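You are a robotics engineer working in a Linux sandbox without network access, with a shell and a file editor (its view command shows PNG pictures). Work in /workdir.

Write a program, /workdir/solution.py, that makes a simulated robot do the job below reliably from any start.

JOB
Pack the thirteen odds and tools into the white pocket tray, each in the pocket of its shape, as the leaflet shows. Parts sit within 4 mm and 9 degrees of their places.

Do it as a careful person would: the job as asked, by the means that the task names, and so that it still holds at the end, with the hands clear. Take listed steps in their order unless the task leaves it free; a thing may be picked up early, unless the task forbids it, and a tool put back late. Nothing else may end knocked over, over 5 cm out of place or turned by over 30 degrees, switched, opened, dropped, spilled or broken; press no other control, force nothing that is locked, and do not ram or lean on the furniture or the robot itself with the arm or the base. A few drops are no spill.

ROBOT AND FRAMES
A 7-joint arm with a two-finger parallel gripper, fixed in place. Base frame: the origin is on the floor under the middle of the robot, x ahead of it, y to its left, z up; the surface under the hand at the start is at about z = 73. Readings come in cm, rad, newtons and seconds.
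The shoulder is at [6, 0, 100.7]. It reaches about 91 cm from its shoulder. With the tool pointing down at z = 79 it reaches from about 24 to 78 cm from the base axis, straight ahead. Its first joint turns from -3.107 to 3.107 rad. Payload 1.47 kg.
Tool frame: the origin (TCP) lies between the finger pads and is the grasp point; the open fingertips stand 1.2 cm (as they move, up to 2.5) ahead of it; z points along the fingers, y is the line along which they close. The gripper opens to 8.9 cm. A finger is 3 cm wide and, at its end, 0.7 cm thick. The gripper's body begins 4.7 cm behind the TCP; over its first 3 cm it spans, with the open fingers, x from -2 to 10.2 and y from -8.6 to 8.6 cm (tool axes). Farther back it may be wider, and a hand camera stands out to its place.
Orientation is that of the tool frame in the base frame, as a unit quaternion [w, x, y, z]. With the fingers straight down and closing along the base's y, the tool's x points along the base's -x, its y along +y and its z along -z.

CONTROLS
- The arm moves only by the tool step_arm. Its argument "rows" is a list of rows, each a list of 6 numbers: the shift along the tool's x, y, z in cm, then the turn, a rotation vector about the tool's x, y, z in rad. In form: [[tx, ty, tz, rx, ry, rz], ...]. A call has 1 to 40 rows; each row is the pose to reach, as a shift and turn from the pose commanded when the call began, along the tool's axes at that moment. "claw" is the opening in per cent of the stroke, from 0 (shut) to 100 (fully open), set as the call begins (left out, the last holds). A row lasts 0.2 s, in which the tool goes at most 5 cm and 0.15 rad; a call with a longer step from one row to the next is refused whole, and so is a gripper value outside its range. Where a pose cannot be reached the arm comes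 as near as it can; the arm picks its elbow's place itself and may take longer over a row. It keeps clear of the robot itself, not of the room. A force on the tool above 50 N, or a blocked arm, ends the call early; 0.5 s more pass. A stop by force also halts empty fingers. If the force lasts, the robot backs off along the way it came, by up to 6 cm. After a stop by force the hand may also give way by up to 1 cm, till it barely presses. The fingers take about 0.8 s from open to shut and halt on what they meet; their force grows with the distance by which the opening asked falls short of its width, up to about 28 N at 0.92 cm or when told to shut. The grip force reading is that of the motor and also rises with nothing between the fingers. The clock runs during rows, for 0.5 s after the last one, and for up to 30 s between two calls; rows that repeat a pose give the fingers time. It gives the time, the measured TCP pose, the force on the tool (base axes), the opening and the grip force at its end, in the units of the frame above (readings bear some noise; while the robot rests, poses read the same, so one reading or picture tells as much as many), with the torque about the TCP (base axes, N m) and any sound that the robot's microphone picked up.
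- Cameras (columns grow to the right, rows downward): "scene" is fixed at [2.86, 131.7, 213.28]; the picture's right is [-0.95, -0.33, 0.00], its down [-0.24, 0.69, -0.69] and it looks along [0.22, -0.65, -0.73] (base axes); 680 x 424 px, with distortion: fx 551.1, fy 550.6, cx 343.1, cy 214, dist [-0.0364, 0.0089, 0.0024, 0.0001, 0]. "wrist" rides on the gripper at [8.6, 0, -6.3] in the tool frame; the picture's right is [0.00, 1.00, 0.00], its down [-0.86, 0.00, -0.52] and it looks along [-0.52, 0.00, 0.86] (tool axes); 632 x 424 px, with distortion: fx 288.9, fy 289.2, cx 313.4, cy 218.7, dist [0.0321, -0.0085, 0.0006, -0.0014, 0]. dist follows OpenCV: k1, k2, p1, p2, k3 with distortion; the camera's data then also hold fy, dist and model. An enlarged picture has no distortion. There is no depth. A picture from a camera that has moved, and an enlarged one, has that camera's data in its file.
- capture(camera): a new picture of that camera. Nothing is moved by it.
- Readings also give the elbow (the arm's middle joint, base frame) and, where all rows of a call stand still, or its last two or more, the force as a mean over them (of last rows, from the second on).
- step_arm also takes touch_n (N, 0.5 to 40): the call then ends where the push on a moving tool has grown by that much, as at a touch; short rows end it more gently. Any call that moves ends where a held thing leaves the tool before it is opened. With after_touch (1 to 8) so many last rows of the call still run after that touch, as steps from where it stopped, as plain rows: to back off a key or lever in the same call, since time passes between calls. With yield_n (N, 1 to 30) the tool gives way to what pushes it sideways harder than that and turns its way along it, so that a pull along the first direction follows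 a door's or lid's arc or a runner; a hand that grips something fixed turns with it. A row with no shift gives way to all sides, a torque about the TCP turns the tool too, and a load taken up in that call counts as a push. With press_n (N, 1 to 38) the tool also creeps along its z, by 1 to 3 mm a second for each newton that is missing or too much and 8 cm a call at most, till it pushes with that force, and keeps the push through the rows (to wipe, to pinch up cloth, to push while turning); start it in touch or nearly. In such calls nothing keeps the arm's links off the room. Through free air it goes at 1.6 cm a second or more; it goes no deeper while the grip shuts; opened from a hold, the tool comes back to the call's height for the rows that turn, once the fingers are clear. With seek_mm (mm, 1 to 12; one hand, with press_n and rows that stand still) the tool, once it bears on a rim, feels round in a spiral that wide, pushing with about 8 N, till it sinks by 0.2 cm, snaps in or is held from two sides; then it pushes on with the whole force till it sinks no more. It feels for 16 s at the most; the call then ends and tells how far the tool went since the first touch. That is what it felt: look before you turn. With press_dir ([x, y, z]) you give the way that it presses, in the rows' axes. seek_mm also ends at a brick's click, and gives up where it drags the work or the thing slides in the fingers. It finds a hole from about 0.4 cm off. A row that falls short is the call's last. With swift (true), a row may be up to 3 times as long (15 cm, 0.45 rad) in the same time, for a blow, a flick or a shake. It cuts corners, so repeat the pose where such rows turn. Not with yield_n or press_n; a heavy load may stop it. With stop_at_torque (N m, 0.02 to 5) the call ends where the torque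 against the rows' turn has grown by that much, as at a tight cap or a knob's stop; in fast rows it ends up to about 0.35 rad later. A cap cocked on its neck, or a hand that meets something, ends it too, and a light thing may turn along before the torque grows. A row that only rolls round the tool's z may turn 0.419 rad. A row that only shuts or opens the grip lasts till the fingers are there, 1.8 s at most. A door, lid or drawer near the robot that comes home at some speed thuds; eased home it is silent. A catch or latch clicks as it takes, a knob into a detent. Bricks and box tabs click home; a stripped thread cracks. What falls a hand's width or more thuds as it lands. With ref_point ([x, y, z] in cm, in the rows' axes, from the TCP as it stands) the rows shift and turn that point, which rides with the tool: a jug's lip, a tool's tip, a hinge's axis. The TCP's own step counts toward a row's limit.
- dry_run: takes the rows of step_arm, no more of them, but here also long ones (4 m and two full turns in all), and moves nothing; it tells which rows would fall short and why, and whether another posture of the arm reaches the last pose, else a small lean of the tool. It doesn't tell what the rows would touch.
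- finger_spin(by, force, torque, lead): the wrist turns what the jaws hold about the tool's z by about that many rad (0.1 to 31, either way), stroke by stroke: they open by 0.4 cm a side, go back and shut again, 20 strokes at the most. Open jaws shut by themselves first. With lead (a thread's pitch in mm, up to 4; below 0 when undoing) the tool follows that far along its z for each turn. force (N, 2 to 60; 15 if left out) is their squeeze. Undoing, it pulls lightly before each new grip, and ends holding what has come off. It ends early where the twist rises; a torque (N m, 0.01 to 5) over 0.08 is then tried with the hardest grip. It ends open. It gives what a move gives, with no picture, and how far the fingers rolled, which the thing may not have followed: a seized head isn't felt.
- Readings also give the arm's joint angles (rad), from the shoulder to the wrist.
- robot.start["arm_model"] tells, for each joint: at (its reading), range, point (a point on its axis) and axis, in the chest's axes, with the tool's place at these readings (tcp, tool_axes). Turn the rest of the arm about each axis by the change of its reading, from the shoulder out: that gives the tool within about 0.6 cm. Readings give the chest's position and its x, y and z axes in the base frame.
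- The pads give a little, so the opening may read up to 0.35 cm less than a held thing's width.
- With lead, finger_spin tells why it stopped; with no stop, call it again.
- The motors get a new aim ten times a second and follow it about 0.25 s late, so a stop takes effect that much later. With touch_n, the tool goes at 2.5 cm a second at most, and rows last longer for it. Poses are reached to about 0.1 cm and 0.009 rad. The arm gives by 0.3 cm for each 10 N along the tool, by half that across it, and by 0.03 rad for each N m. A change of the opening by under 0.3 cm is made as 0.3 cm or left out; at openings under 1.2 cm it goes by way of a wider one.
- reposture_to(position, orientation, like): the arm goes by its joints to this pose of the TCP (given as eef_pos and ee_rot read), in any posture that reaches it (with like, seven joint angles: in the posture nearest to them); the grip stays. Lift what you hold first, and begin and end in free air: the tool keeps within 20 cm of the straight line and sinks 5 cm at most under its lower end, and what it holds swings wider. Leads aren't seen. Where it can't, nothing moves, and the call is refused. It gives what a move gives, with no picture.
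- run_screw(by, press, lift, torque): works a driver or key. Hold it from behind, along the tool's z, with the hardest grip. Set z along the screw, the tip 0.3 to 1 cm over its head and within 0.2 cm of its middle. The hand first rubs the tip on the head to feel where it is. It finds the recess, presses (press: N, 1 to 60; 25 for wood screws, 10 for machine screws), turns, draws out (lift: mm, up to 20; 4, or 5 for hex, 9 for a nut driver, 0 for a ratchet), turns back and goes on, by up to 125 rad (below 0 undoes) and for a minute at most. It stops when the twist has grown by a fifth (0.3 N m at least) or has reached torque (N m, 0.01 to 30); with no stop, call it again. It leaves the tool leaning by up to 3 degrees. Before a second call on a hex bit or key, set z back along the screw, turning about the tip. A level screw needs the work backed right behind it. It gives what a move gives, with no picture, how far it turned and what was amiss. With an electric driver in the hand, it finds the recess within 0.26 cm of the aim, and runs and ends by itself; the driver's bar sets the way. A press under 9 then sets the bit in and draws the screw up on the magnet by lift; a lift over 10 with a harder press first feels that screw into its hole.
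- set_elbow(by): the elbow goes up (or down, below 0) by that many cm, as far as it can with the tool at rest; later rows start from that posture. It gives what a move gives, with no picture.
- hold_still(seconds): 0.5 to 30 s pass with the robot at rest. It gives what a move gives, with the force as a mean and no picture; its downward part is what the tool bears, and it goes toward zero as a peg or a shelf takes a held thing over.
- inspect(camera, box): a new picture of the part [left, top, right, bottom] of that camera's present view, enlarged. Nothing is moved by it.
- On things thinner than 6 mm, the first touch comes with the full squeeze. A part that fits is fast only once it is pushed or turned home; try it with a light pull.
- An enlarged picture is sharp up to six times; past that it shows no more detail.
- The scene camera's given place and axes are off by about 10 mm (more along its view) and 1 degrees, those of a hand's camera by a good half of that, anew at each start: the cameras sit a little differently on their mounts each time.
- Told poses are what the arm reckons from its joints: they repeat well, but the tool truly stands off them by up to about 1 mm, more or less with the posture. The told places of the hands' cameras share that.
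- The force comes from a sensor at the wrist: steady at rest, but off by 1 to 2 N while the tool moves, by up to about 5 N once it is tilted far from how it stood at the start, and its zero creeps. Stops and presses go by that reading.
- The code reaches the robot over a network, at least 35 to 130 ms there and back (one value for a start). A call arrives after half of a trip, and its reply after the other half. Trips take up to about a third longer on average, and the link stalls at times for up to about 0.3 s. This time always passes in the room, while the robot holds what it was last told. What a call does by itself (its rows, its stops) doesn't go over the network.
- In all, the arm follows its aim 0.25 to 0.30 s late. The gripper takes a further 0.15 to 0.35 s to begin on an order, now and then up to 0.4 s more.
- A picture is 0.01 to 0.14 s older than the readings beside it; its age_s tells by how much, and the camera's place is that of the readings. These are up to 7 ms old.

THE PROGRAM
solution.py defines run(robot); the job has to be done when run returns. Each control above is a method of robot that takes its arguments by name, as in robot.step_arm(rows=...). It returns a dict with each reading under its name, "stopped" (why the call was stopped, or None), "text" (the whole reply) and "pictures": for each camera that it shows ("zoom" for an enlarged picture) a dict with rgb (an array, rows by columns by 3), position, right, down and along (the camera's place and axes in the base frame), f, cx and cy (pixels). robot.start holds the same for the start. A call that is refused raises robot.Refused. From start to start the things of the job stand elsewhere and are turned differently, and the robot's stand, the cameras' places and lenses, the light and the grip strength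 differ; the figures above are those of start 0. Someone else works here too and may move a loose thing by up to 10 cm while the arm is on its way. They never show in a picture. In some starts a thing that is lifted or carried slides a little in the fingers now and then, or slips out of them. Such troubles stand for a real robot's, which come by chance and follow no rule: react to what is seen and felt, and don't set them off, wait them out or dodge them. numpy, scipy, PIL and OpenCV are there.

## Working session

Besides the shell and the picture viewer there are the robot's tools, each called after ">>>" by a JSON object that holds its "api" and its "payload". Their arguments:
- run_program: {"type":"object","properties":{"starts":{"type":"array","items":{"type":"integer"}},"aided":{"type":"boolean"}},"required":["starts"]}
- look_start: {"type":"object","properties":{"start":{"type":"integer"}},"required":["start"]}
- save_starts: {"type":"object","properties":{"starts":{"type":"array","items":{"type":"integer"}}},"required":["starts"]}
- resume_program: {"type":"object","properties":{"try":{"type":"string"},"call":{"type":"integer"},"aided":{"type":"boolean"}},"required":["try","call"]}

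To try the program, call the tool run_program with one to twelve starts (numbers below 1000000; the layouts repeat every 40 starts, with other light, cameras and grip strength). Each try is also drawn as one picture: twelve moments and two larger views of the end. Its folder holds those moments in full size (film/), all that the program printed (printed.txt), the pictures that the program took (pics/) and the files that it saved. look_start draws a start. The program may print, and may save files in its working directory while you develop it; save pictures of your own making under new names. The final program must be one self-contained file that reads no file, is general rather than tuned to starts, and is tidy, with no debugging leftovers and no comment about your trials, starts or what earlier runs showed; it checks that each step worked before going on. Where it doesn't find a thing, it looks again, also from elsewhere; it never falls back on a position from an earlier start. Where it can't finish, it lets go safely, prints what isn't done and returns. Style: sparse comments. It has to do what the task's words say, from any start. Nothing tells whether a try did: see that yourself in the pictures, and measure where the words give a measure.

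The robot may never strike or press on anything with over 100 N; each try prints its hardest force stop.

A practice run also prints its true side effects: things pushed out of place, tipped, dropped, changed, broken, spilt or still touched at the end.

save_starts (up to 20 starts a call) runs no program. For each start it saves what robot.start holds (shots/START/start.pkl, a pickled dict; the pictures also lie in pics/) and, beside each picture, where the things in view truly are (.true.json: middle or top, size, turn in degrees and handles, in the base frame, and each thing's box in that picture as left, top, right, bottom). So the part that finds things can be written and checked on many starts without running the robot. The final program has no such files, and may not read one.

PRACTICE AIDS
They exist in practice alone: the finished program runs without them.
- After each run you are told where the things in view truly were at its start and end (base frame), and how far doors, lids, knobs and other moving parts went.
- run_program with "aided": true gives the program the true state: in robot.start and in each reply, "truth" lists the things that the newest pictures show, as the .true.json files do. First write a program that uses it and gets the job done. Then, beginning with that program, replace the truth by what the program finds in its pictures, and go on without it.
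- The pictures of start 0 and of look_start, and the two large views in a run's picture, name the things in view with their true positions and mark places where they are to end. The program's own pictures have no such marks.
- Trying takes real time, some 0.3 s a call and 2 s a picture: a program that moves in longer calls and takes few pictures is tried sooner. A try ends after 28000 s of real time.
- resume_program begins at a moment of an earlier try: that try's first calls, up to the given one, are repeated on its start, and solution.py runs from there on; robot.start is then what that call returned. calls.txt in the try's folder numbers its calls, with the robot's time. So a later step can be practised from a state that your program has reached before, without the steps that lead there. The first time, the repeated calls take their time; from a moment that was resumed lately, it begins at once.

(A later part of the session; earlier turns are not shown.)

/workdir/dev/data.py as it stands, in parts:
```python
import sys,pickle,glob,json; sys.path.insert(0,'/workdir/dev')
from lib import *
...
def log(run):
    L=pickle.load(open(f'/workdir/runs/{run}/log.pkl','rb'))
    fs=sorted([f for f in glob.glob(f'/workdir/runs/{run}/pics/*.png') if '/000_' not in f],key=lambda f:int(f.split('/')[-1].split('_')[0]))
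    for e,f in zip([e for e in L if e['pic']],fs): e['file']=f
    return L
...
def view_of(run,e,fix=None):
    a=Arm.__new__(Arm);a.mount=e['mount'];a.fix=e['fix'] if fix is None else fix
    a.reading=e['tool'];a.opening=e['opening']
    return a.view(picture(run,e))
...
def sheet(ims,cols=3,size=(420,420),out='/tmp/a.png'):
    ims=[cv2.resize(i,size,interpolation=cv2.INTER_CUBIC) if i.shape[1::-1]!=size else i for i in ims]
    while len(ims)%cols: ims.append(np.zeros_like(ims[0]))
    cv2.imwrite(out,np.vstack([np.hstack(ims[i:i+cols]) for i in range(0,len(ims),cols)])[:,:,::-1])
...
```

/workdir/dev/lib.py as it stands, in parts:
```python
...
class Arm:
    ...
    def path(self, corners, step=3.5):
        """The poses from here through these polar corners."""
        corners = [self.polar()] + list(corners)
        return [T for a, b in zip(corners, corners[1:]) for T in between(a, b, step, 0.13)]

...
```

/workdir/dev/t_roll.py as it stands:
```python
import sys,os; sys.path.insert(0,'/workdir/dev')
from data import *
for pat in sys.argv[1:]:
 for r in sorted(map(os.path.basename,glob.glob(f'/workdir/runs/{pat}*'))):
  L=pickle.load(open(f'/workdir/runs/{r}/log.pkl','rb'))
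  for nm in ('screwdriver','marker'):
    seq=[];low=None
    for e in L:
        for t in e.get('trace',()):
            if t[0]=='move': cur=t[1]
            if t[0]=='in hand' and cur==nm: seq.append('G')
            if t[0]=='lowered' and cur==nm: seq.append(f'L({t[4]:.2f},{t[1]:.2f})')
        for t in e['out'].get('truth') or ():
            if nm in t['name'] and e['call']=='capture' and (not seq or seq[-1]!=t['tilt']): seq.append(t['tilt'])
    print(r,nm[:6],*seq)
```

>>> {"api": "run_program", "payload": {"starts": [19,28,31,36], "aided": true}}

```text
start 19: the program crashed; ended at 833 s after 561 calls; force stops 0; side effects: none; picture: runs/023_start19/film.png
truly, at the start (base frame, cm): white pocket tray middle [44.6, -3.6, 74.1], turned -88.0 degrees; green screwdriver middle [32.9, 31.9, 74.2], turned 49.0 degrees; short red brush middle [34.8, -40.0, 73.9], turned 164.0 degrees; blue marker middle [56.3, 20.9, 74.0], turned 1.0 degrees; porcelain fuse holder middle [35.6, -27.3, 74.2], turned 74.0 degrees; orange timer middle [48.2, -35.1, 74.5], turned 50.0 degrees; round black buzzer middle [64.3, -17.0, 74.0], turned 114.0 degrees; white phone charger middle [35.8, 20.4, 74.4], turned -134.0 degrees; yellow transformer middle [29.2, -13.3, 74.8], turned -179.0 degrees; dark red scent bottle middle [63.2, 5.1, 76.4], turned -47.0 degrees; teal block battery middle [54.2, 27.8, 75.4], turned -37.0 degrees; tall blue capacitor middle [65.0, 29.7, 75.1], turned 94.0 degrees; tall blue capacitor middle [45.1, -45.6, 75.1], turned -2.0 degrees; round silver motor middle [26.4, -2.1, 75.6], turned -75.0 degrees; leaflet middle [79.8, -6.6, 86.3], turned -87.0 degrees
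truly, at the end (base frame, cm): white pocket tray middle [44.6, -3.6, 74.1], turned -88.0 degrees; green screwdriver middle [36.2, 2.3, 75.2], turned -89.0 degrees; short red brush middle [40.8, -10.6, 75.3], turned -88.0 degrees; blue marker middle [40.2, 3.8, 75.3], turned -88.0 degrees; porcelain fuse holder middle [36.6, -13.3, 75.2], turned 92.0 degrees; orange timer middle [48.3, -35.2, 74.5], turned 45.0 degrees; white phone charger middle [35.8, 20.3, 74.4], turned -134.0 degrees; yellow transformer middle [29.2, -13.3, 74.8], turned -179.0 degrees; teal block battery middle [54.2, 27.8, 75.4], turned -37.0 degrees; tall blue capacitor middle [45.1, -45.6, 75.1], turned -2.0 degrees; round silver motor middle [26.4, -2.1, 75.6], turned -75.0 degrees; peg tin middle [52.5, -59.0, 75.0], turned -90.0 degrees; leaflet middle [79.8, -6.6, 86.3], turned -87.0 degrees
cpu 151 calls 561
Traceback (most recent call last):
  File "solution.py", line 2073, in run
    job.run()
    ~~~~~~~^^
  File "solution.py", line 1981, in run
    self.pack(item)
    ~~~~~~~~~^^^^^^
  File "solution.py", line 1956, in pack
    self.carry(item, move)
    ~~~~~~~~~~^^^^^^^^^^^^
  File "solution.py", line 1928, in carry
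    delivered = self.deliver(item, move)
  File "solution.py", line 2100, in dropping
    arm.follow((poses[max(n - 1, 1):] + poses[-1:] * 3)[:3], move.width + 1.0, settle=0)
    ~~~~~~~~~~^^^^^^^^^^^^^^^^^^^^^^^^^^^^^^^^^^^^^^^^^^^^^^^^^^^^^^^^^^^^^^^^^^^^^^^^^^
  File "solution.py", line 969, in follow
    self.note(self.robot.step_arm(rows=self.rows(batch), **options))
              ~~~~~~~~~~~~~~~~~~~^^^^^^^^^^^^^^^^^^^^^^^^^^^^^^^^^^
  File "solution.py", line 2003, in call
    out = getattr(self.r, name)(**kw)
Refused: row 1 steps farther than a row can; nothing moved

start 28: the program ran to its end; ended at 1397 s after 1110 calls; force stops 0; side effects: none; picture: runs/023_start28/film.png
truly, at the start (base frame, cm): white pocket tray middle [44.7, 26.4, 74.1], turned -45.0 degrees; short red brush middle [59.1, 35.5, 73.9], turned -52.0 degrees; blue marker middle [41.9, 62.4, 74.0], turned -74.0 degrees; porcelain fuse holder middle [35.7, 9.2, 74.2], turned 125.0 degrees; orange timer middle [68.8, 20.9, 74.5], turned 130.0 degrees; round black buzzer middle [58.2, -6.7, 74.0], turned -42.0 degrees; white phone charger middle [20.2, 36.1, 74.4], turned -2.0 degrees; yellow transformer middle [50.4, -1.1, 74.8], turned -144.0 degrees; dark red scent bottle middle [20.9, 25.3, 76.4], turned -14.0 degrees; teal block battery middle [14.8, 41.2, 75.4], turned 9.0 degrees; tall blue capacitor middle [63.0, -2.4, 75.1], turned 139.0 degrees; round silver motor middle [6.9, 41.3, 75.6], turned 69.0 degrees
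truly, at the end (base frame, cm): white pocket tray middle [44.8, 26.5, 74.1], turned -45.0 degrees; green screwdriver middle [34.8, 24.8, 75.1], turned -44.0 degrees; short red brush middle [47.1, 18.6, 75.3], turned -45.0 degrees; blue marker middle [36.7, 28.8, 75.3], turned -45.0 degrees; porcelain fuse holder middle [45.8, 14.0, 75.2], turned 136.0 degrees; orange timer middle [38.0, 34.9, 75.6], turned 133.0 degrees; round black buzzer middle [43.1, 29.9, 75.2], turned -45.0 degrees; white phone charger middle [48.4, 24.4, 75.4], turned -45.0 degrees; yellow transformer middle [53.6, 19.4, 75.7], turned 135.0 degrees; dark red scent bottle middle [42.2, 39.6, 77.0], turned -44.0 degrees; teal block battery middle [46.2, 35.5, 76.0], turned 45.0 degrees; tall blue capacitor middle [7.0, 51.0, 74.3], turned -163.0 degrees; tall blue capacitor middle [50.1, 31.7, 75.7], turned 134.0 degrees; round silver motor middle [58.0, 23.8, 76.2], turned 29.0 degrees; leaflet middle [69.4, 46.8, 86.3], turned -42.0 degrees
Not done: second capacitor
cpu 111 calls 1110

start 31: the program ran to its end; ended at 1383 s after 1039 calls; force stops 0; side effects: none; picture: runs/023_start31/film.png
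truly, at the start (base frame, cm): white pocket tray middle [45.1, 24.6, 74.1], turned -41.0 degrees; green screwdriver middle [15.3, 30.9, 74.2], turned 136.0 degrees; short red brush middle [74.0, 18.7, 73.9], turned 31.0 degrees; blue marker middle [55.9, 39.7, 74.0], turned 141.0 degrees; porcelain fuse holder middle [54.8, 2.1, 74.2], turned 164.0 degrees; orange timer middle [55.9, -9.5, 74.5], turned -166.0 degrees; round black buzzer middle [61.9, 8.2, 74.0], turned 147.0 degrees; white phone charger middle [33.6, 13.2, 74.4], turned -61.0 degrees; yellow transformer middle [39.3, 5.9, 74.8], turned 48.0 degrees; dark red scent bottle middle [41.2, 50.6, 76.4], turned -119.0 degrees; teal block battery middle [22.9, 41.1, 75.4], turned 129.0 degrees; tall blue capacitor middle [23.5, 49.5, 75.1], turned -146.0 degrees; tall blue capacitor middle [51.1, -2.8, 75.1], turned 149.0 degrees; round silver motor middle [39.6, 56.6, 75.6], turned 40.0 degrees; leaflet middle [72.1, 48.5, 86.3], turned -49.0 degrees; stub aerial middle [6.7, 52.0, 76.5], turned -45.0 degrees
truly, at the end (base frame, cm): white pocket tray middle [45.1, 24.8, 74.1], turned -41.0 degrees; green screwdriver middle [35.2, 22.4, 75.1], turned -42.0 degrees; short red brush middle [47.7, 17.4, 75.3], turned -40.0 degrees; blue marker middle [36.9, 26.6, 75.3], turned -41.0 degrees; porcelain fuse holder middle [47.0, 12.3, 75.2], turned 140.0 degrees; orange timer middle [37.7, 32.7, 75.6], turned -161.0 degrees; round black buzzer middle [43.3, 28.0, 75.2], turned 150.0 degrees; white phone charger middle [48.9, 23.1, 75.4], turned -41.0 degrees; yellow transformer middle [54.4, 18.4, 75.7], turned 139.0 degrees; dark red scent bottle middle [41.7, 37.6, 77.0], turned -41.0 degrees; teal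 block battery middle [46.1, 33.8, 76.0], turned 49.0 degrees; tall blue capacitor middle [50.0, 30.4, 75.7], turned 140.0 degrees; tall blue capacitor middle [54.0, 27.0, 75.7], turned -43.0 degrees; round silver motor middle [58.5, 23.1, 76.2], turned -53.0 degrees; leaflet middle [72.1, 48.5, 86.3], turned -49.0 degrees; stub aerial middle [6.7, 52.0, 76.5], turned -45.0 degrees
cpu 160 calls 1039

start 36: the program crashed; ended at 184 s after 111 calls; force stops 0; side effects: none; picture: runs/023_start36/film.png
truly, at the start (base frame, cm): white pocket tray middle [54.1, 24.4, 74.1], turned -45.0 degrees; green screwdriver middle [21.9, 42.1, 74.2], turned -157.0 degrees; short red brush middle [86.7, 11.1, 73.9], turned -102.0 degrees; blue marker middle [42.1, 60.3, 74.0], turned 28.0 degrees; porcelain fuse holder middle [55.9, -4.0, 74.2], turned 158.0 degrees; orange timer middle [70.1, -5.1, 74.5], turned 159.0 degrees; round black buzzer middle [80.2, 23.8, 74.0], turned 166.0 degrees; white phone charger middle [45.4, 10.6, 74.4], turned 109.0 degrees; yellow transformer middle [75.5, 7.6, 74.8], turned 100.0 degrees; dark red scent bottle middle [30.5, 24.2, 76.4], turned 109.0 degrees; teal block battery middle [34.1, 35.0, 75.4], turned -164.0 degrees; tall blue capacitor middle [72.6, 31.7, 75.1], turned -71.0 degrees; tall blue capacitor middle [63.2, 5.8, 75.1], turned -49.0 degrees; round silver motor middle [45.0, 51.2, 75.6], turned -45.0 degrees
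truly, at the end (base frame, cm): white pocket tray middle [54.1, 24.4, 74.1], turned -45.0 degrees; green screwdriver middle [43.9, 22.9, 75.1], turned -45.0 degrees; short red brush middle [85.4, 11.3, 73.9], turned -149.0 degrees; blue marker middle [42.1, 60.3, 74.0], turned 28.0 degrees; porcelain fuse holder middle [55.9, -4.0, 74.2], turned 158.0 degrees; orange timer middle [70.1, -5.1, 74.5], turned 159.0 degrees; round black buzzer middle [80.2, 23.8, 74.0], turned 166.0 degrees; white phone charger middle [45.4, 10.6, 74.4], turned 109.0 degrees; yellow transformer middle [75.5, 7.6, 74.8], turned 100.0 degrees; dark red scent bottle middle [30.5, 24.2, 76.4], turned 109.0 degrees; teal block battery middle [34.1, 35.0, 75.4], turned -164.0 degrees; tall blue capacitor middle [72.6, 31.7, 75.1], turned -71.0 degrees; tall blue capacitor middle [63.2, 5.8, 75.1], turned -49.0 degrees; round silver motor middle [45.0, 51.2, 75.6], turned -45.0 degrees; peg tin middle [96.5, -8.1, 75.0], turned -45.0 degrees; yellow peg middle [94.4, -24.4, 73.7], turned 55.0 degrees
cpu 33 calls 111
Traceback (most recent call last):
  File "solution.py", line 2073, in run
    job.run()
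    ~~~~~~~^^
  File "solution.py", line 1981, in run
    self.pack(item)
    ~~~~~~~~~^^^^^^
  File "solution.py", line 1956, in pack
    self.carry(item, move)
    ~~~~~~~~~~^^^^^^^^^^^^
  File "solution.py", line 1928, in carry
    delivered = self.deliver(item, move)
  File "solution.py", line 2100, in dropping
    arm.follow((poses[max(n - 1, 1):] + poses[-1:] * 3)[:3], move.width + 1.0, settle=0)
    ~~~~~~~~~~^^^^^^^^^^^^^^^^^^^^^^^^^^^^^^^^^^^^^^^^^^^^^^^^^^^^^^^^^^^^^^^^^^^^^^^^^^
  File "solution.py", line 969, in follow
    self.note(self.robot.step_arm(rows=self.rows(batch), **options))
              ~~~~~~~~~~~~~~~~~~~^^^^^^^^^^^^^^^^^^^^^^^^^^^^^^^^^^
  File "solution.py", line 2003, in call
    out = getattr(self.r, name)(**kw)
Refused: row 1 steps farther than a row can; nothing moved
```

```bash
cd /workdir && python dev/drops.py 023 | grep -v "ok .*calls [34][0-9] "; python dev/t_roll.py 023 | cut -c1-150; grep -h ' short \| dry ' runs/023*/trace.txt | cut -c1-210 | head -12
```

```text
023_start19
   FAIL 39 screwdriver at [-18.5  -5.1   1.2] tilt 90 calls 380 {'found': 6, 'move': 10, 'lowered': 3, 'short': 1}
   ok   536 fuse holder at [ 9.4 -8.3  2.2] tilt 0 calls 9 {}
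023_start28
   ok   39 screwdriver at [-15.8  -2.8   2.3] tilt 33 calls 133 {'found': 2, 'move': 6, 'lowered': 9, 'short': 1}
   ok   493 transformer at [11.2  3.1  3.7] tilt 90 calls 59 {'move': 2, 'lowered': 2}
   ok   563 bottle      at [-22.6  -3.    2.1] tilt 90 calls 51 {'move': 2, 'lowered': 2}
   ok   629 battery     at [-18.7  -9.9   1.3] tilt 90 calls 65 {'move': 4, 'lowered': 2}
   ok   710 first capac at [23.9 -5.8  1.3] tilt 90 calls 59 {'move': 3, 'lowered': 3}
   FAIL 785 second capa at [-44.1  -9.4   1.3] tilt 90 calls 134 {'move': 14}
   ok   931 motor       at [-33.2 -12.    2.6] tilt 0 calls 179 {'move': 15}
023_start31
   FAIL 39 screwdriver at [-20.8  -6.9   1.2] tilt 180 calls 31 {}
   FAIL 81 brush       at [19.2  0.9  1.9] tilt 169 calls 94 {'move': 6, 'lowered': 6}
   ok   228 fuse holder at [16.5 -6.3  2.6] tilt 90 calls 125 {'found': 2, 'move': 7, 'lowered': 4}
   ok   518 transformer at [11.7 -3.9  4.5] tilt 85 calls 108 {'found': 2, 'move': 3, 'lowered': 2}
   ok   750 first capac at [-25.9  -7.    2.1] tilt 180 calls 105 {'found': 2, 'move': 7, 'lowered': 4, 'short': 1}
   ok   796 first capac at [-26.4  -3.3   1.3] tilt 90 calls 59 {'move': 3, 'lowered': 3, 'short': 1}
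   ok   871 second capa at [20.8 -6.6  1.3] tilt 90 calls 101 {'move': 6, 'lowered': 4}
   ok   983 motor       at [-19.9  16.8   1.6] tilt 90 calls 56 {'move': 2, 'lowered': 2}
023_start36
   ok   39 screwdriver at [-28.7   0.8   1.2] tilt 90 calls 61 {'found': 3, 'move': 5, 'short': 2}
29 / 33
023_start19 screwd 0 G 0 90 G 90 L(-0.10,0.15) 90 G 90 91 90 L(-0.10,0.42) 90 135 G 135 L(0.54,-0.02) 135
023_start19 marker 0 G 0 8 G 7 4 G 3 L(0.19,0.05) 7 12
023_start28 screwd 0 G 0 33 G 32 L(0.55,0.62) 35 L(0.88,0.57) 36 L(0.86,0.51) 37 L(0.87,0.50) 38 L(0.86,0.47) 37 L(0.87,0.56) 37 L(-0.10,0.36) 46 G 46
023_start28 marker 0 G 0 27 G 27 L(0.10,-0.01) 23 30 29 30 43 44
023_start31 screwd 0 G 0 G 180 179 L(0.64,0.03) 180
023_start31 marker 0 G 0 60 G 60 L(0.07,-0.03) 60 58 60
023_start36 screwd 0 G 0 90 45 0 G 0 1 L(0.62,0.01) 0
023_start36 marker 0
119 short  [-0.01 -0.11  0.68] [0. 0. 0.]
494 short stopped in row 5: the held thing left the tool; the commande [-14.14 -14.26   0.  ] [ 0.01  0.01 -1.37]
560 short stopped in row 5: the held thing left the tool; the commande [ 1.37 34.47  0.07] [ 0.   -0.01  0.17]
7 short  [-0.64  3.19 -0.18] [-0.02 -0.01  0.08]
142 short  [0.02 0.1  0.54] [-0.  0.  0.]
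796 short stopped in row 4: the held thing left the tool; the commande [ 0.36  5.39 -4.44] [ 0.65 -0.25 -2.79]
55 short  [-0.08 -0.04  0.49] [ 0. -0. -0.]
70 short  [-0.05 -0.08  0.48] [ 0. -0. -0.]
110 short stopped in row 5: the held thing left the tool; the commande [-4.19 11.54 -3.16] [-0.41  0.09  0.46]
```

```bash
cd /workdir && awk '$1>=40' runs/023_start19/trace.txt | grep -v ' held \| in hand \| line up \| down \| gripped' | cut -c1-125 | head -64
```

```text
57 found screwdriver 0.66 [39.4 14.  76.1] [0.1 0.  1. ]
58 move screwdriver True 6.2 (0, 0) [ 0.43 34.87 78.26 -0.16 -0.19 -0.7 ] [ 0.12 30.43 77.38 -0.12  0.01 -1.66]
64 sight screwdriver (0.64, 0.75, 1.0, array([-0.53,  0.72, -1.7 ]))
65 move screwdriver False 4.8 (0, 0) [ 0.44 35.04 76.42 -0.    0.   -0.67] [ 0.64 46.42 76.15  0.01 -0.   -1.66]
68 sight screwdriver (0.69, 0.8, 1.0, array([ 0.06,  0.06, -0.02]))
68 roll [ 0.54 -0.01  0.51]
69 move screwdriver False 4.8 (0, 0) [ 0.44 35.11 76.39 -0.    0.   -0.66] [ 0.64 46.42 76.15  0.01 -0.   -1.66]
71 sight screwdriver (0.65, 0.78, 1.0, array([-0.06, -0.04, -0.03]))
71 roll [ 0.55 -0.    0.51]
73 sight screwdriver (0.52, 0.64, 1.0, array([ 0.11, -0.02, -0.01]))
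86   slid 0.64 [ 0.02 -0.   -0.16] [-0.     0.025 -0.002]
88 lowered 0.15 True to seat -0.1 [0.   0.02]
92 move screwdriver False 5.7 (0, 0) [ 0.44 35.14 76.41  0.    0.    2.48] [ 0.64 46.42 76.16  0.01 -0.    1.48]
95 sight screwdriver (0.71, 0.83, 1.0, array([-0.24,  0.06,  0.02]))
95 roll [ 0.56 -0.01  0.53]
97 sight screwdriver (0.72, 0.86, 1.0, array([-0.04,  0.01,  0.05]))
108 lowered 0.42 True to seat -0.1 [-0.01  0.07]
112 move screwdriver False 2.5 (0, 0) [ 0.67 46.59 76.27  0.25 -0.03  1.45] [ 0.66 47.85 75.95  0.2  -0.15  0.94]
115 sight screwdriver (0.67, 0.76, 1.0, array([ 0.01, -0.05, -0.07]))
115 roll [ 0.56 -0.01  0.51]
117 drag screwdriver [-1.8 -1.1  0. ]
119 short  [-0.01 -0.11  0.68] [0. 0. 0.]
163 found screwdriver 0.25 [ 57.1 -55.6  74.1] [0. 0. 1.]
164 move screwdriver True 10.5 (0, 0) [-0.86 77.44 76.46 -0.38 -0.32 -0.87] [ 0.17 30.63 77.36  0.5  -0.07  1.43]
167 sight screwdriver (0.05, 0.2, 0.99, array([-0.11,  0.07,  0.  ]))
210 found screwdriver 0.29 [43.3 25.6 74.1] [-0.  0.  1.]
211 move screwdriver True 3.9 (0, 0) [ 0.67 45.19 76.25 -0.   -0.   -1.6 ] [ 0.18 30.67 77.14 -0.    0.   -1.72]
214 sight screwdriver (0.13, 0.3, 0.99, array([-0.04,  0.28, -0.  ]))
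257 found screwdriver 0.48 [43.2 26.  74.1] [ 0. -0.  1.]
258 move screwdriver True 3.9 (0, 0) [ 0.68 45.52 76.26 -0.   -0.   -1.66] [ 0.18 30.63 77.14  0.   -0.   -1.72]
261 sight screwdriver (0.33, 0.52, 0.99, array([-0.11,  0.02,  0.02]))
347 found screwdriver 0.27 [43.3 25.4 74.1] [-0. -0.  1.]
348 move screwdriver True 3.9 (0, 0) [ 0.67 45.09 76.25  0.    0.   -1.6 ] [ 0.18 30.65 77.14 -0.    0.   -1.72]
351 sight screwdriver (0.13, 0.28, 1.0, array([-0.03,  0.51,  0.  ]))
394 found screwdriver 0.56 [43.2 25.9 74.1] [-0. -0.  1.]
395 move screwdriver True 3.9 (0, 0) [ 0.68 45.56 76.27 -0.   -0.   -1.68] [ 0.18 30.67 77.14 -0.    0.   -1.72]
398 sight screwdriver (0.48, 0.55, 0.99, array([-0.13,  0.12,  0.02]))
398 roll [0.62 0.36 0.26]
400 sight screwdriver (0.47, 0.55, 0.95, array([0.26, 0.03, 0.07]))
411 lowered -0.02 False to seat 0.54 [0.04 0.04]
417 seated screwdriver 0.77 [-0.11  0.15  0.08]
419 move brush True 4.4 (0, 0) [-0.97 48.07 76.29  0.    0.    0.69] [-0.34 36.95 77.82  0.    0.    1.94]
422 sight brush (0.67, 0.75, 1.0, array([0.  , 0.27, 0.07]))
424 sight brush (0.65, 0.74, 1.0, array([ 0.06, -0.03,  0.12]))
430 DROP brush [ 41.5 -17.4  77.8]
430 slipped brush
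436 found brush 0.84 [ 41.6 -20.5  75.9] [-0.  -0.2  1. ]
437 move brush True 2.9 (0, 0) [-0.56 41.42 78.43  0.    0.16  1.57] [-0.34 36.98 77.82 -0.01 -0.    1.94]
443 sight brush (0.65, 0.72, 1.0, array([-0.03, -0.  ,  0.05]))
446 sight brush (0.56, 0.68, 1.0, array([ 0.  , -0.03,  0.01]))
457 lowered 0.17 True to seat -0.1 [ 0.02 -0.03]
463 seated brush 0.64 [0.03 0.03 0.07]
465 move marker True 4.8 (0, 0) [ 0.4  54.42 76.3   0.   -0.   -0.37] [ 0.11 34.65 77.54 -0.    0.   -1.65]
468 sight marker (0.88, 0.9, 1.0, array([-0.01, -0.01, -0.05]))
470 sight marker (0.9, 0.92, 1.0, array([ 0.01, -0.02,  0.02]))
476 DROP marker [55.3 19.3 78. ]
476 slipped marker
482 found marker 0.86 [55.8 21.2 73.9] [-0.  0.  1.]
483 move marker True 4.6 (0, 0) [ 0.4  54.08 76.29  0.    0.   -0.37] [ 0.11 34.65 77.54 -0.    0.   -1.66]
486 sight marker (0.88, 0.9, 1.0, array([-0.02, -0.03, -0.03]))
488 sight marker (0.87, 0.9, 1.0, array([ 0.04, -0.01,  0.04]))
494 slipped marker
500 found marker 0.87 [55.6 21.1 73.9] [-0.  0.  1.]
501 move marker True 4.6 (0, 0) [ 0.4  53.88 76.28 -0.    0.   -0.38] [ 0.11 34.65 77.54 -0.    0.   -1.65]
```

```bash
cd /workdir && awk '$1>=785' runs/023_start28/trace.txt | grep -v ' held \| in hand \| line up ' | cut -c1-135 | head -22; echo; awk '$1>=931' runs/023_start28/trace.txt | grep -v ' held \| in hand \| line up ' | cut -c1-135 | head -12; cat > /tmp/v.py <<'EOF'
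import sys; sys.path.insert(0,'/workdir/dev')
from data import *
ims=[]
for r,n in (('023_start19',123),('023_start19',261),('023_start19',398),('023_start28',797),('023_start28',945),('023_start28',1000)):
    L=log(r);e=[e for e in L if e['call']=='capture' and e['n']>=n][0]
    im=view_of(r,e).rgb.copy();cv2.putText(im,f'{r} {e["n"]}',(4,16),0,.55,(255,255,0));ims.append(im)
sheet(ims,3,(632,424))
EOF
python /tmp/v.py
```

```text
785 DROP second capacitor [11.3 43.7 81. ]
785 slipped second capacitor
791 found second capacitor 0.73 [ 7.  51.  74.2] [ 0.  1. -0.]
792 move second capacitor False 7.5 (0, 0) [ 1.56 51.77 76.24 -0.17  0.51  0.32] [ 1.33 48.9  75.89  0.9   0.5   2.07]
795 sight second capacitor (0.62, 0.77, 1.0, array([ 0.02, -0.06, -0.1 ]))
796 ends 0.72 0.39
797 move second capacitor False 7.3 (0, 0) [ 1.56 51.75 76.21 -0.17  0.51  0.32] [ 1.33 48.88 75.93  0.89  0.48  2.07]
799 sight second capacitor (0.66, 0.83, 1.0, array([ 0.01, -0.03, -0.02]))
801 sight second capacitor (0.56, 0.7, 1.0, array([-0.01,  0.05,  0.12]))
803 down False [0.01 0.15 1.16]
806 move second capacitor False 8.6 (0, 0) [ 1.56 51.73 76.24 -0.17  0.51  0.32] [ 1.34 48.86 75.89  0.89  0.49  2.08]
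808 sight second capacitor (0.67, 0.83, 1.0, array([-0.01, -0.01, -0.1 ]))
810 sight second capacitor (0.58, 0.73, 1.0, array([ 0.01, -0.02,  0.09]))
812 down False [-0.02  0.01  1.24]
815 move second capacitor False 10.1 (0, 0) [ 1.56 51.69 76.23 -0.17  0.51  0.32] [ 1.34 48.85 75.9   0.88  0.48  2.07]
817 sight second capacitor (0.67, 0.83, 1.0, array([ 0.  ,  0.04, -0.07]))
819 sight second capacitor (0.62, 0.77, 1.0, array([-0.02,  0.03,  0.09]))
821 down False [-0.03  0.14  1.16]
824 move second capacitor False 10.3 (0, 0) [ 1.56 52.01 76.16 -0.24  0.74 -2.83] [ 1.35 49.5  76.15  0.41  0.65 -0.56]
827 sight second capacitor (0.72, 0.81, 1.0, array([ 0.02,  0.02, -0.04]))
829 sight second capacitor (0.74, 0.83, 1.0, array([-0.04, -0.  , -0.03]))
831 down False [0.04 0.11 1.93]

931 DROP motor [13.8 40.9 81.6]
931 slipped motor
937 tray lost 0.46 261
940 tray again 0.76 414 [ 0.4 -0.3  0.1]
940 found motor 0.49 [12.7 41.3 75.6] [-0.  0.  1.]
941 move motor True 2.2 (0, 0) [ 1.41 41.88 77.26  0.   -0.   -0.89] [ 0.43 57.16 77.87 -0.    0.    0.1 ]
944 sight motor (0.59, 0.69, 1.0, array([-0.02,  0.04,  0.01]))
946 sight motor (0.64, 0.75, 1.0, array([0.01, 0.01, 0.04]))
948 down True [-0.02  0.01 -0.01]
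949 gripped 3.2 3.2
957 lowered 0.12 False to seat -0.1 [ 0.06 -0.02]
963 seated motor 0.71 [0.11 0.   0.1 ]
```

View /tmp/a.png

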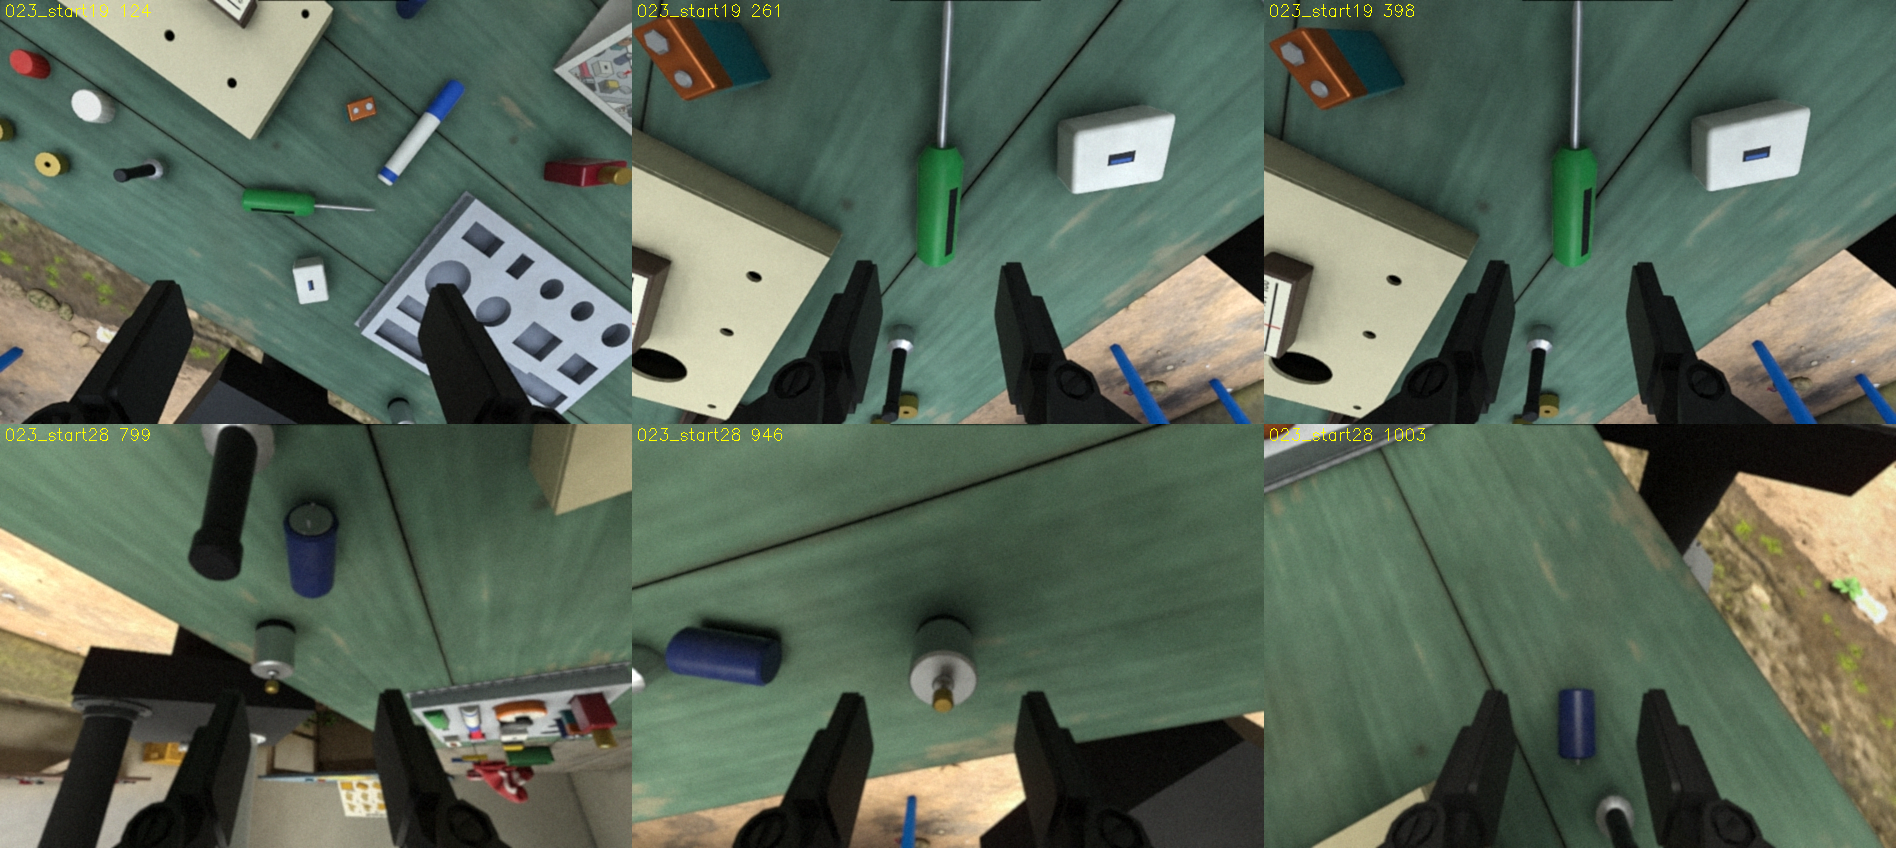

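```bash
cd /workdir; wc -l src/*.py; cat src/d_arm.py
```

```text
   176 src/a_geom.py
    49 src/b_colours.py
    54 src/b_models.py
   108 src/b_parts.py
   193 src/c_vision.py
    99 src/c_wtable.py
   186 src/c_zfind.py
   168 src/d_arm.py
   345 src/e_plan.py
   611 src/f_job.py
  1989 total


# ---------------------------------------------------------------- the arm

STROKE = 8.9
CAMERA_PITCH = 0.544


def tip_depth(opening):
    """How far the fingertips stand ahead of the TCP."""
    return np.sqrt(5.5 ** 2 - ((opening - 1.8) / 2) ** 2) - 2.97


def finger_hulls(opening):
    """Convex pieces of both fingers in the tool frame, a little oversize."""
    tip, gap = tip_depth(opening), opening / 2
    plate = box(-1.65, 1.65, gap - 0.12, gap + 0.85, tip - 1.6, tip + 0.12)
    shank = box(-1.7, 1.7, gap - 0.12, gap + 1.25, tip - 5.0, tip - 1.0)
    knuckle = np.vstack([box(-1.9, 1.9, gap + 0.3, gap + 2.0, tip - 5.5, tip - 3.5),
                         box(-1.9, 1.9, gap + 0.3, gap + 4.6, tip - 7.0, tip - 5.2)])
    return [piece * (1, side, 1) for piece in (plate, shank, knuckle) for side in (1, -1)]


def pad_frame(tool, opening):
    """The frame in the middle of the pads: y the way they close, z upward."""
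    level = unit(np.cross(tool[:3, 1], UP))
    return frame(level, tool[:3, 1], np.cross(level, tool[:3, 1]), apply(tool, (0, 0, tip_depth(opening) - 0.8)))


def to_polar(T):
    """A tool pose as bearing, radius and height about the first joint, its lean, and its twist (0: camera outward)."""
    offset = T[:3, 3] - SHOULDER
    bearing = heading(offset)
    local = pose(turn=(0, 0, -bearing)) @ T
    axis = np.cross(-UP, local[:3, 2])
    lean = unit(axis) * np.arctan2(np.linalg.norm(axis), -local[2, 2])
    twist = heading((pose(turn=-lean) @ local)[:3, 0])
    return np.array([bearing, np.hypot(*offset[:2]), T[2, 3], lean[0], lean[1], twist])


def from_polar(polar):
    bearing, radius, z, lean_x, lean_y, twist = polar
    return (pose((*SHOULDER[:2], z), (0, 0, bearing)) @ pose((radius, 0, 0), (lean_x, lean_y, 0))
            @ pose(turn=(0, 0, twist)) @ pose(turn=(PI, 0, 0)))


def between(a, b, step, turn):
    """Poses after a up to b, both polar, so that the wrist never passes its stop."""
    length = np.linalg.norm([(b[0] - a[0]) * max(a[1], b[1]), b[1] - a[1], b[2] - a[2]])
    angle = np.hypot(abs(b[0] - a[0] + b[5] - a[5]) + 0.3 * abs(b[0] - a[0]), np.linalg.norm(b[3:5] - a[3:5]))
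    count = int(max(1, np.ceil(length / step), np.ceil(angle / turn)))
    return [from_polar(a + (b - a) * (i + 1) / count) for i in range(count)]


def straight(A, B, step, turn=0.1):
    change = turn_of(inv(A) @ B)
    shift = B[:3, 3] - A[:3, 3]
    count = int(max(1, np.ceil(np.linalg.norm(shift) / step), np.ceil(np.linalg.norm(change) / turn)))
    return [shifted(A @ pose(turn=change * t), shift * t) for t in (np.arange(count) + 1) / count]


class Arm:
    """The robot's calls in terms of poses. aim is the commanded pose of the tool, tool the measured one."""

    def __init__(self, robot):
        self.robot = robot
        self.offset, self.fix = np.zeros(3), np.eye(4)
        self.slipped_at = None
        self.note(robot.start)
        self.aim = self.tool
        self.mount = inv(self.tool) @ View(robot.start["pictures"]["wrist"]).told

    def note(self, reply):
        w, x, y, z = reply["ee_rot"]
        self.reading = pose(reply["eef_pos"], Rotation.from_quat([x, y, z, w]).as_rotvec())
        self.tool = shifted(self.reading, self.offset)
        self.opening = float(np.clip(reply["opening"], 0, STROKE))
        self.joints, self.stopped = reply["joint angles"], reply.get("stopped") or ""
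        if "left the tool" in self.stopped:
            self.slipped_at = self.tool

    def polar(self):
        polar = to_polar(self.aim)
        if abs(polar[5]) > 2.4 and abs(self.joints[6]) > 2:
            polar[5] = wrap(polar[5] + self.joints[6]) - self.joints[6]
        return polar

    def path(self, corners, step=3.5):
        """The poses from here through these polar corners."""
        corners = [self.polar()] + list(corners)
        return [T for a, b in zip(corners, corners[1:]) for T in between(a, b, step, 0.13)]

    def rows(self, poses):
        steps = [inv(self.aim) @ T for T in poses]
        return [[float(v) for v in (*step[:3, 3], *turn_of(step))] for step in steps]

    def follow(self, poses, opening=None, settle=2, **options):
        """Runs through these poses; False if the arm stopped or fell short."""
        poses = list(poses) + [poses[-1]] * settle
        if opening is not None:
            options["claw"] = float(np.clip(100 * opening / STROKE, 0, 100))
        for i in range(0, len(poses), 40):
            batch = poses[i:i + 40]
            self.note(self.robot.step_arm(rows=self.rows(batch), **options))
            options.pop("claw", None)
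            miss = inv(batch[-1]) @ self.tool
            if self.stopped or np.linalg.norm(miss[:3, 3]) > 0.4 or np.linalg.norm(turn_of(miss)) > 0.04:
                trace('short', self.stopped[:60], miss[:3, 3].round(2), turn_of(miss).round(2)) if 'touch_n' not in options else 0
                self.aim = self.tool
                return False
            self.aim = batch[-1]
        return True

    def line(self, T, step=2.0, **options):
        return self.follow(straight(self.aim, T, step), **options)

    def rise(self, by):
        return self.line(shifted(self.aim, by * UP), step=1.2)

    def grip(self, opening):
        self.follow([self.aim], opening)

    def can_follow(self, poses):
        rows = np.array(self.rows(poses[i] for i in np.unique(np.linspace(0, len(poses) - 1, 40).round().astype(int))))
        for before, turn in zip(rows[:, 3:], rows[1:, 3:]):
            turn += 2 * PI * unit(turn) * np.round((before - turn) @ unit(turn) / (2 * PI))
        try:
            reply = self.robot.dry_run(rows=rows.tolist())
        except self.robot.Refused:
            return False
        trace('dry', reply["would fall short"][-150:]) if "would fall short" in reply else 0
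        return "would fall short" not in reply

    def reposture(self, polar):
        """Goes by the joints to this pose, with the elbow up and the wrist unflipped."""
        T = from_polar(polar)
        x, y, z, w = Rotation.from_matrix(T[:3, :3]).as_quat().tolist()
        try:
            self.note(self.robot.reposture_to(position=(T[:3, 3] - self.offset).tolist(), orientation=[w, x, y, z],
                                              like=[float(polar[0]), -0.2, 0, 1.9, 0, 1.45, -float(polar[5])]))
        except self.robot.Refused:
            trace('reposture refused')
            return False
        self.aim = self.tool
        trace('repostured', np.round(self.joints, 2), self.stopped)
        return not self.stopped

    def raise_elbow(self):
        try:
            self.note(self.robot.set_elbow(by=20))
        except self.robot.Refused:
            pass

    def view(self, picture):
        view = View(picture, self.fix)
        view.tool, view.reading = view.told @ inv(self.mount), self.reading
        for piece in finger_hulls(self.opening):
            view.cover(view.blind, apply(view.tool, piece))
        return view

    def look(self, box=None):
        """Takes a picture; its camera data also give the tool's pose more truly than the readings do."""
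        if box is None:
            view = self.view(self.robot.capture(camera="wrist")["pictures"]["wrist"])
            self.offset = (view.tool - self.reading)[:3, 3]
            self.aim = self.tool = view.tool
            return view
        return self.view(self.robot.inspect(camera="wrist", box=[int(v) for v in box])["pictures"]["zoom"])
```

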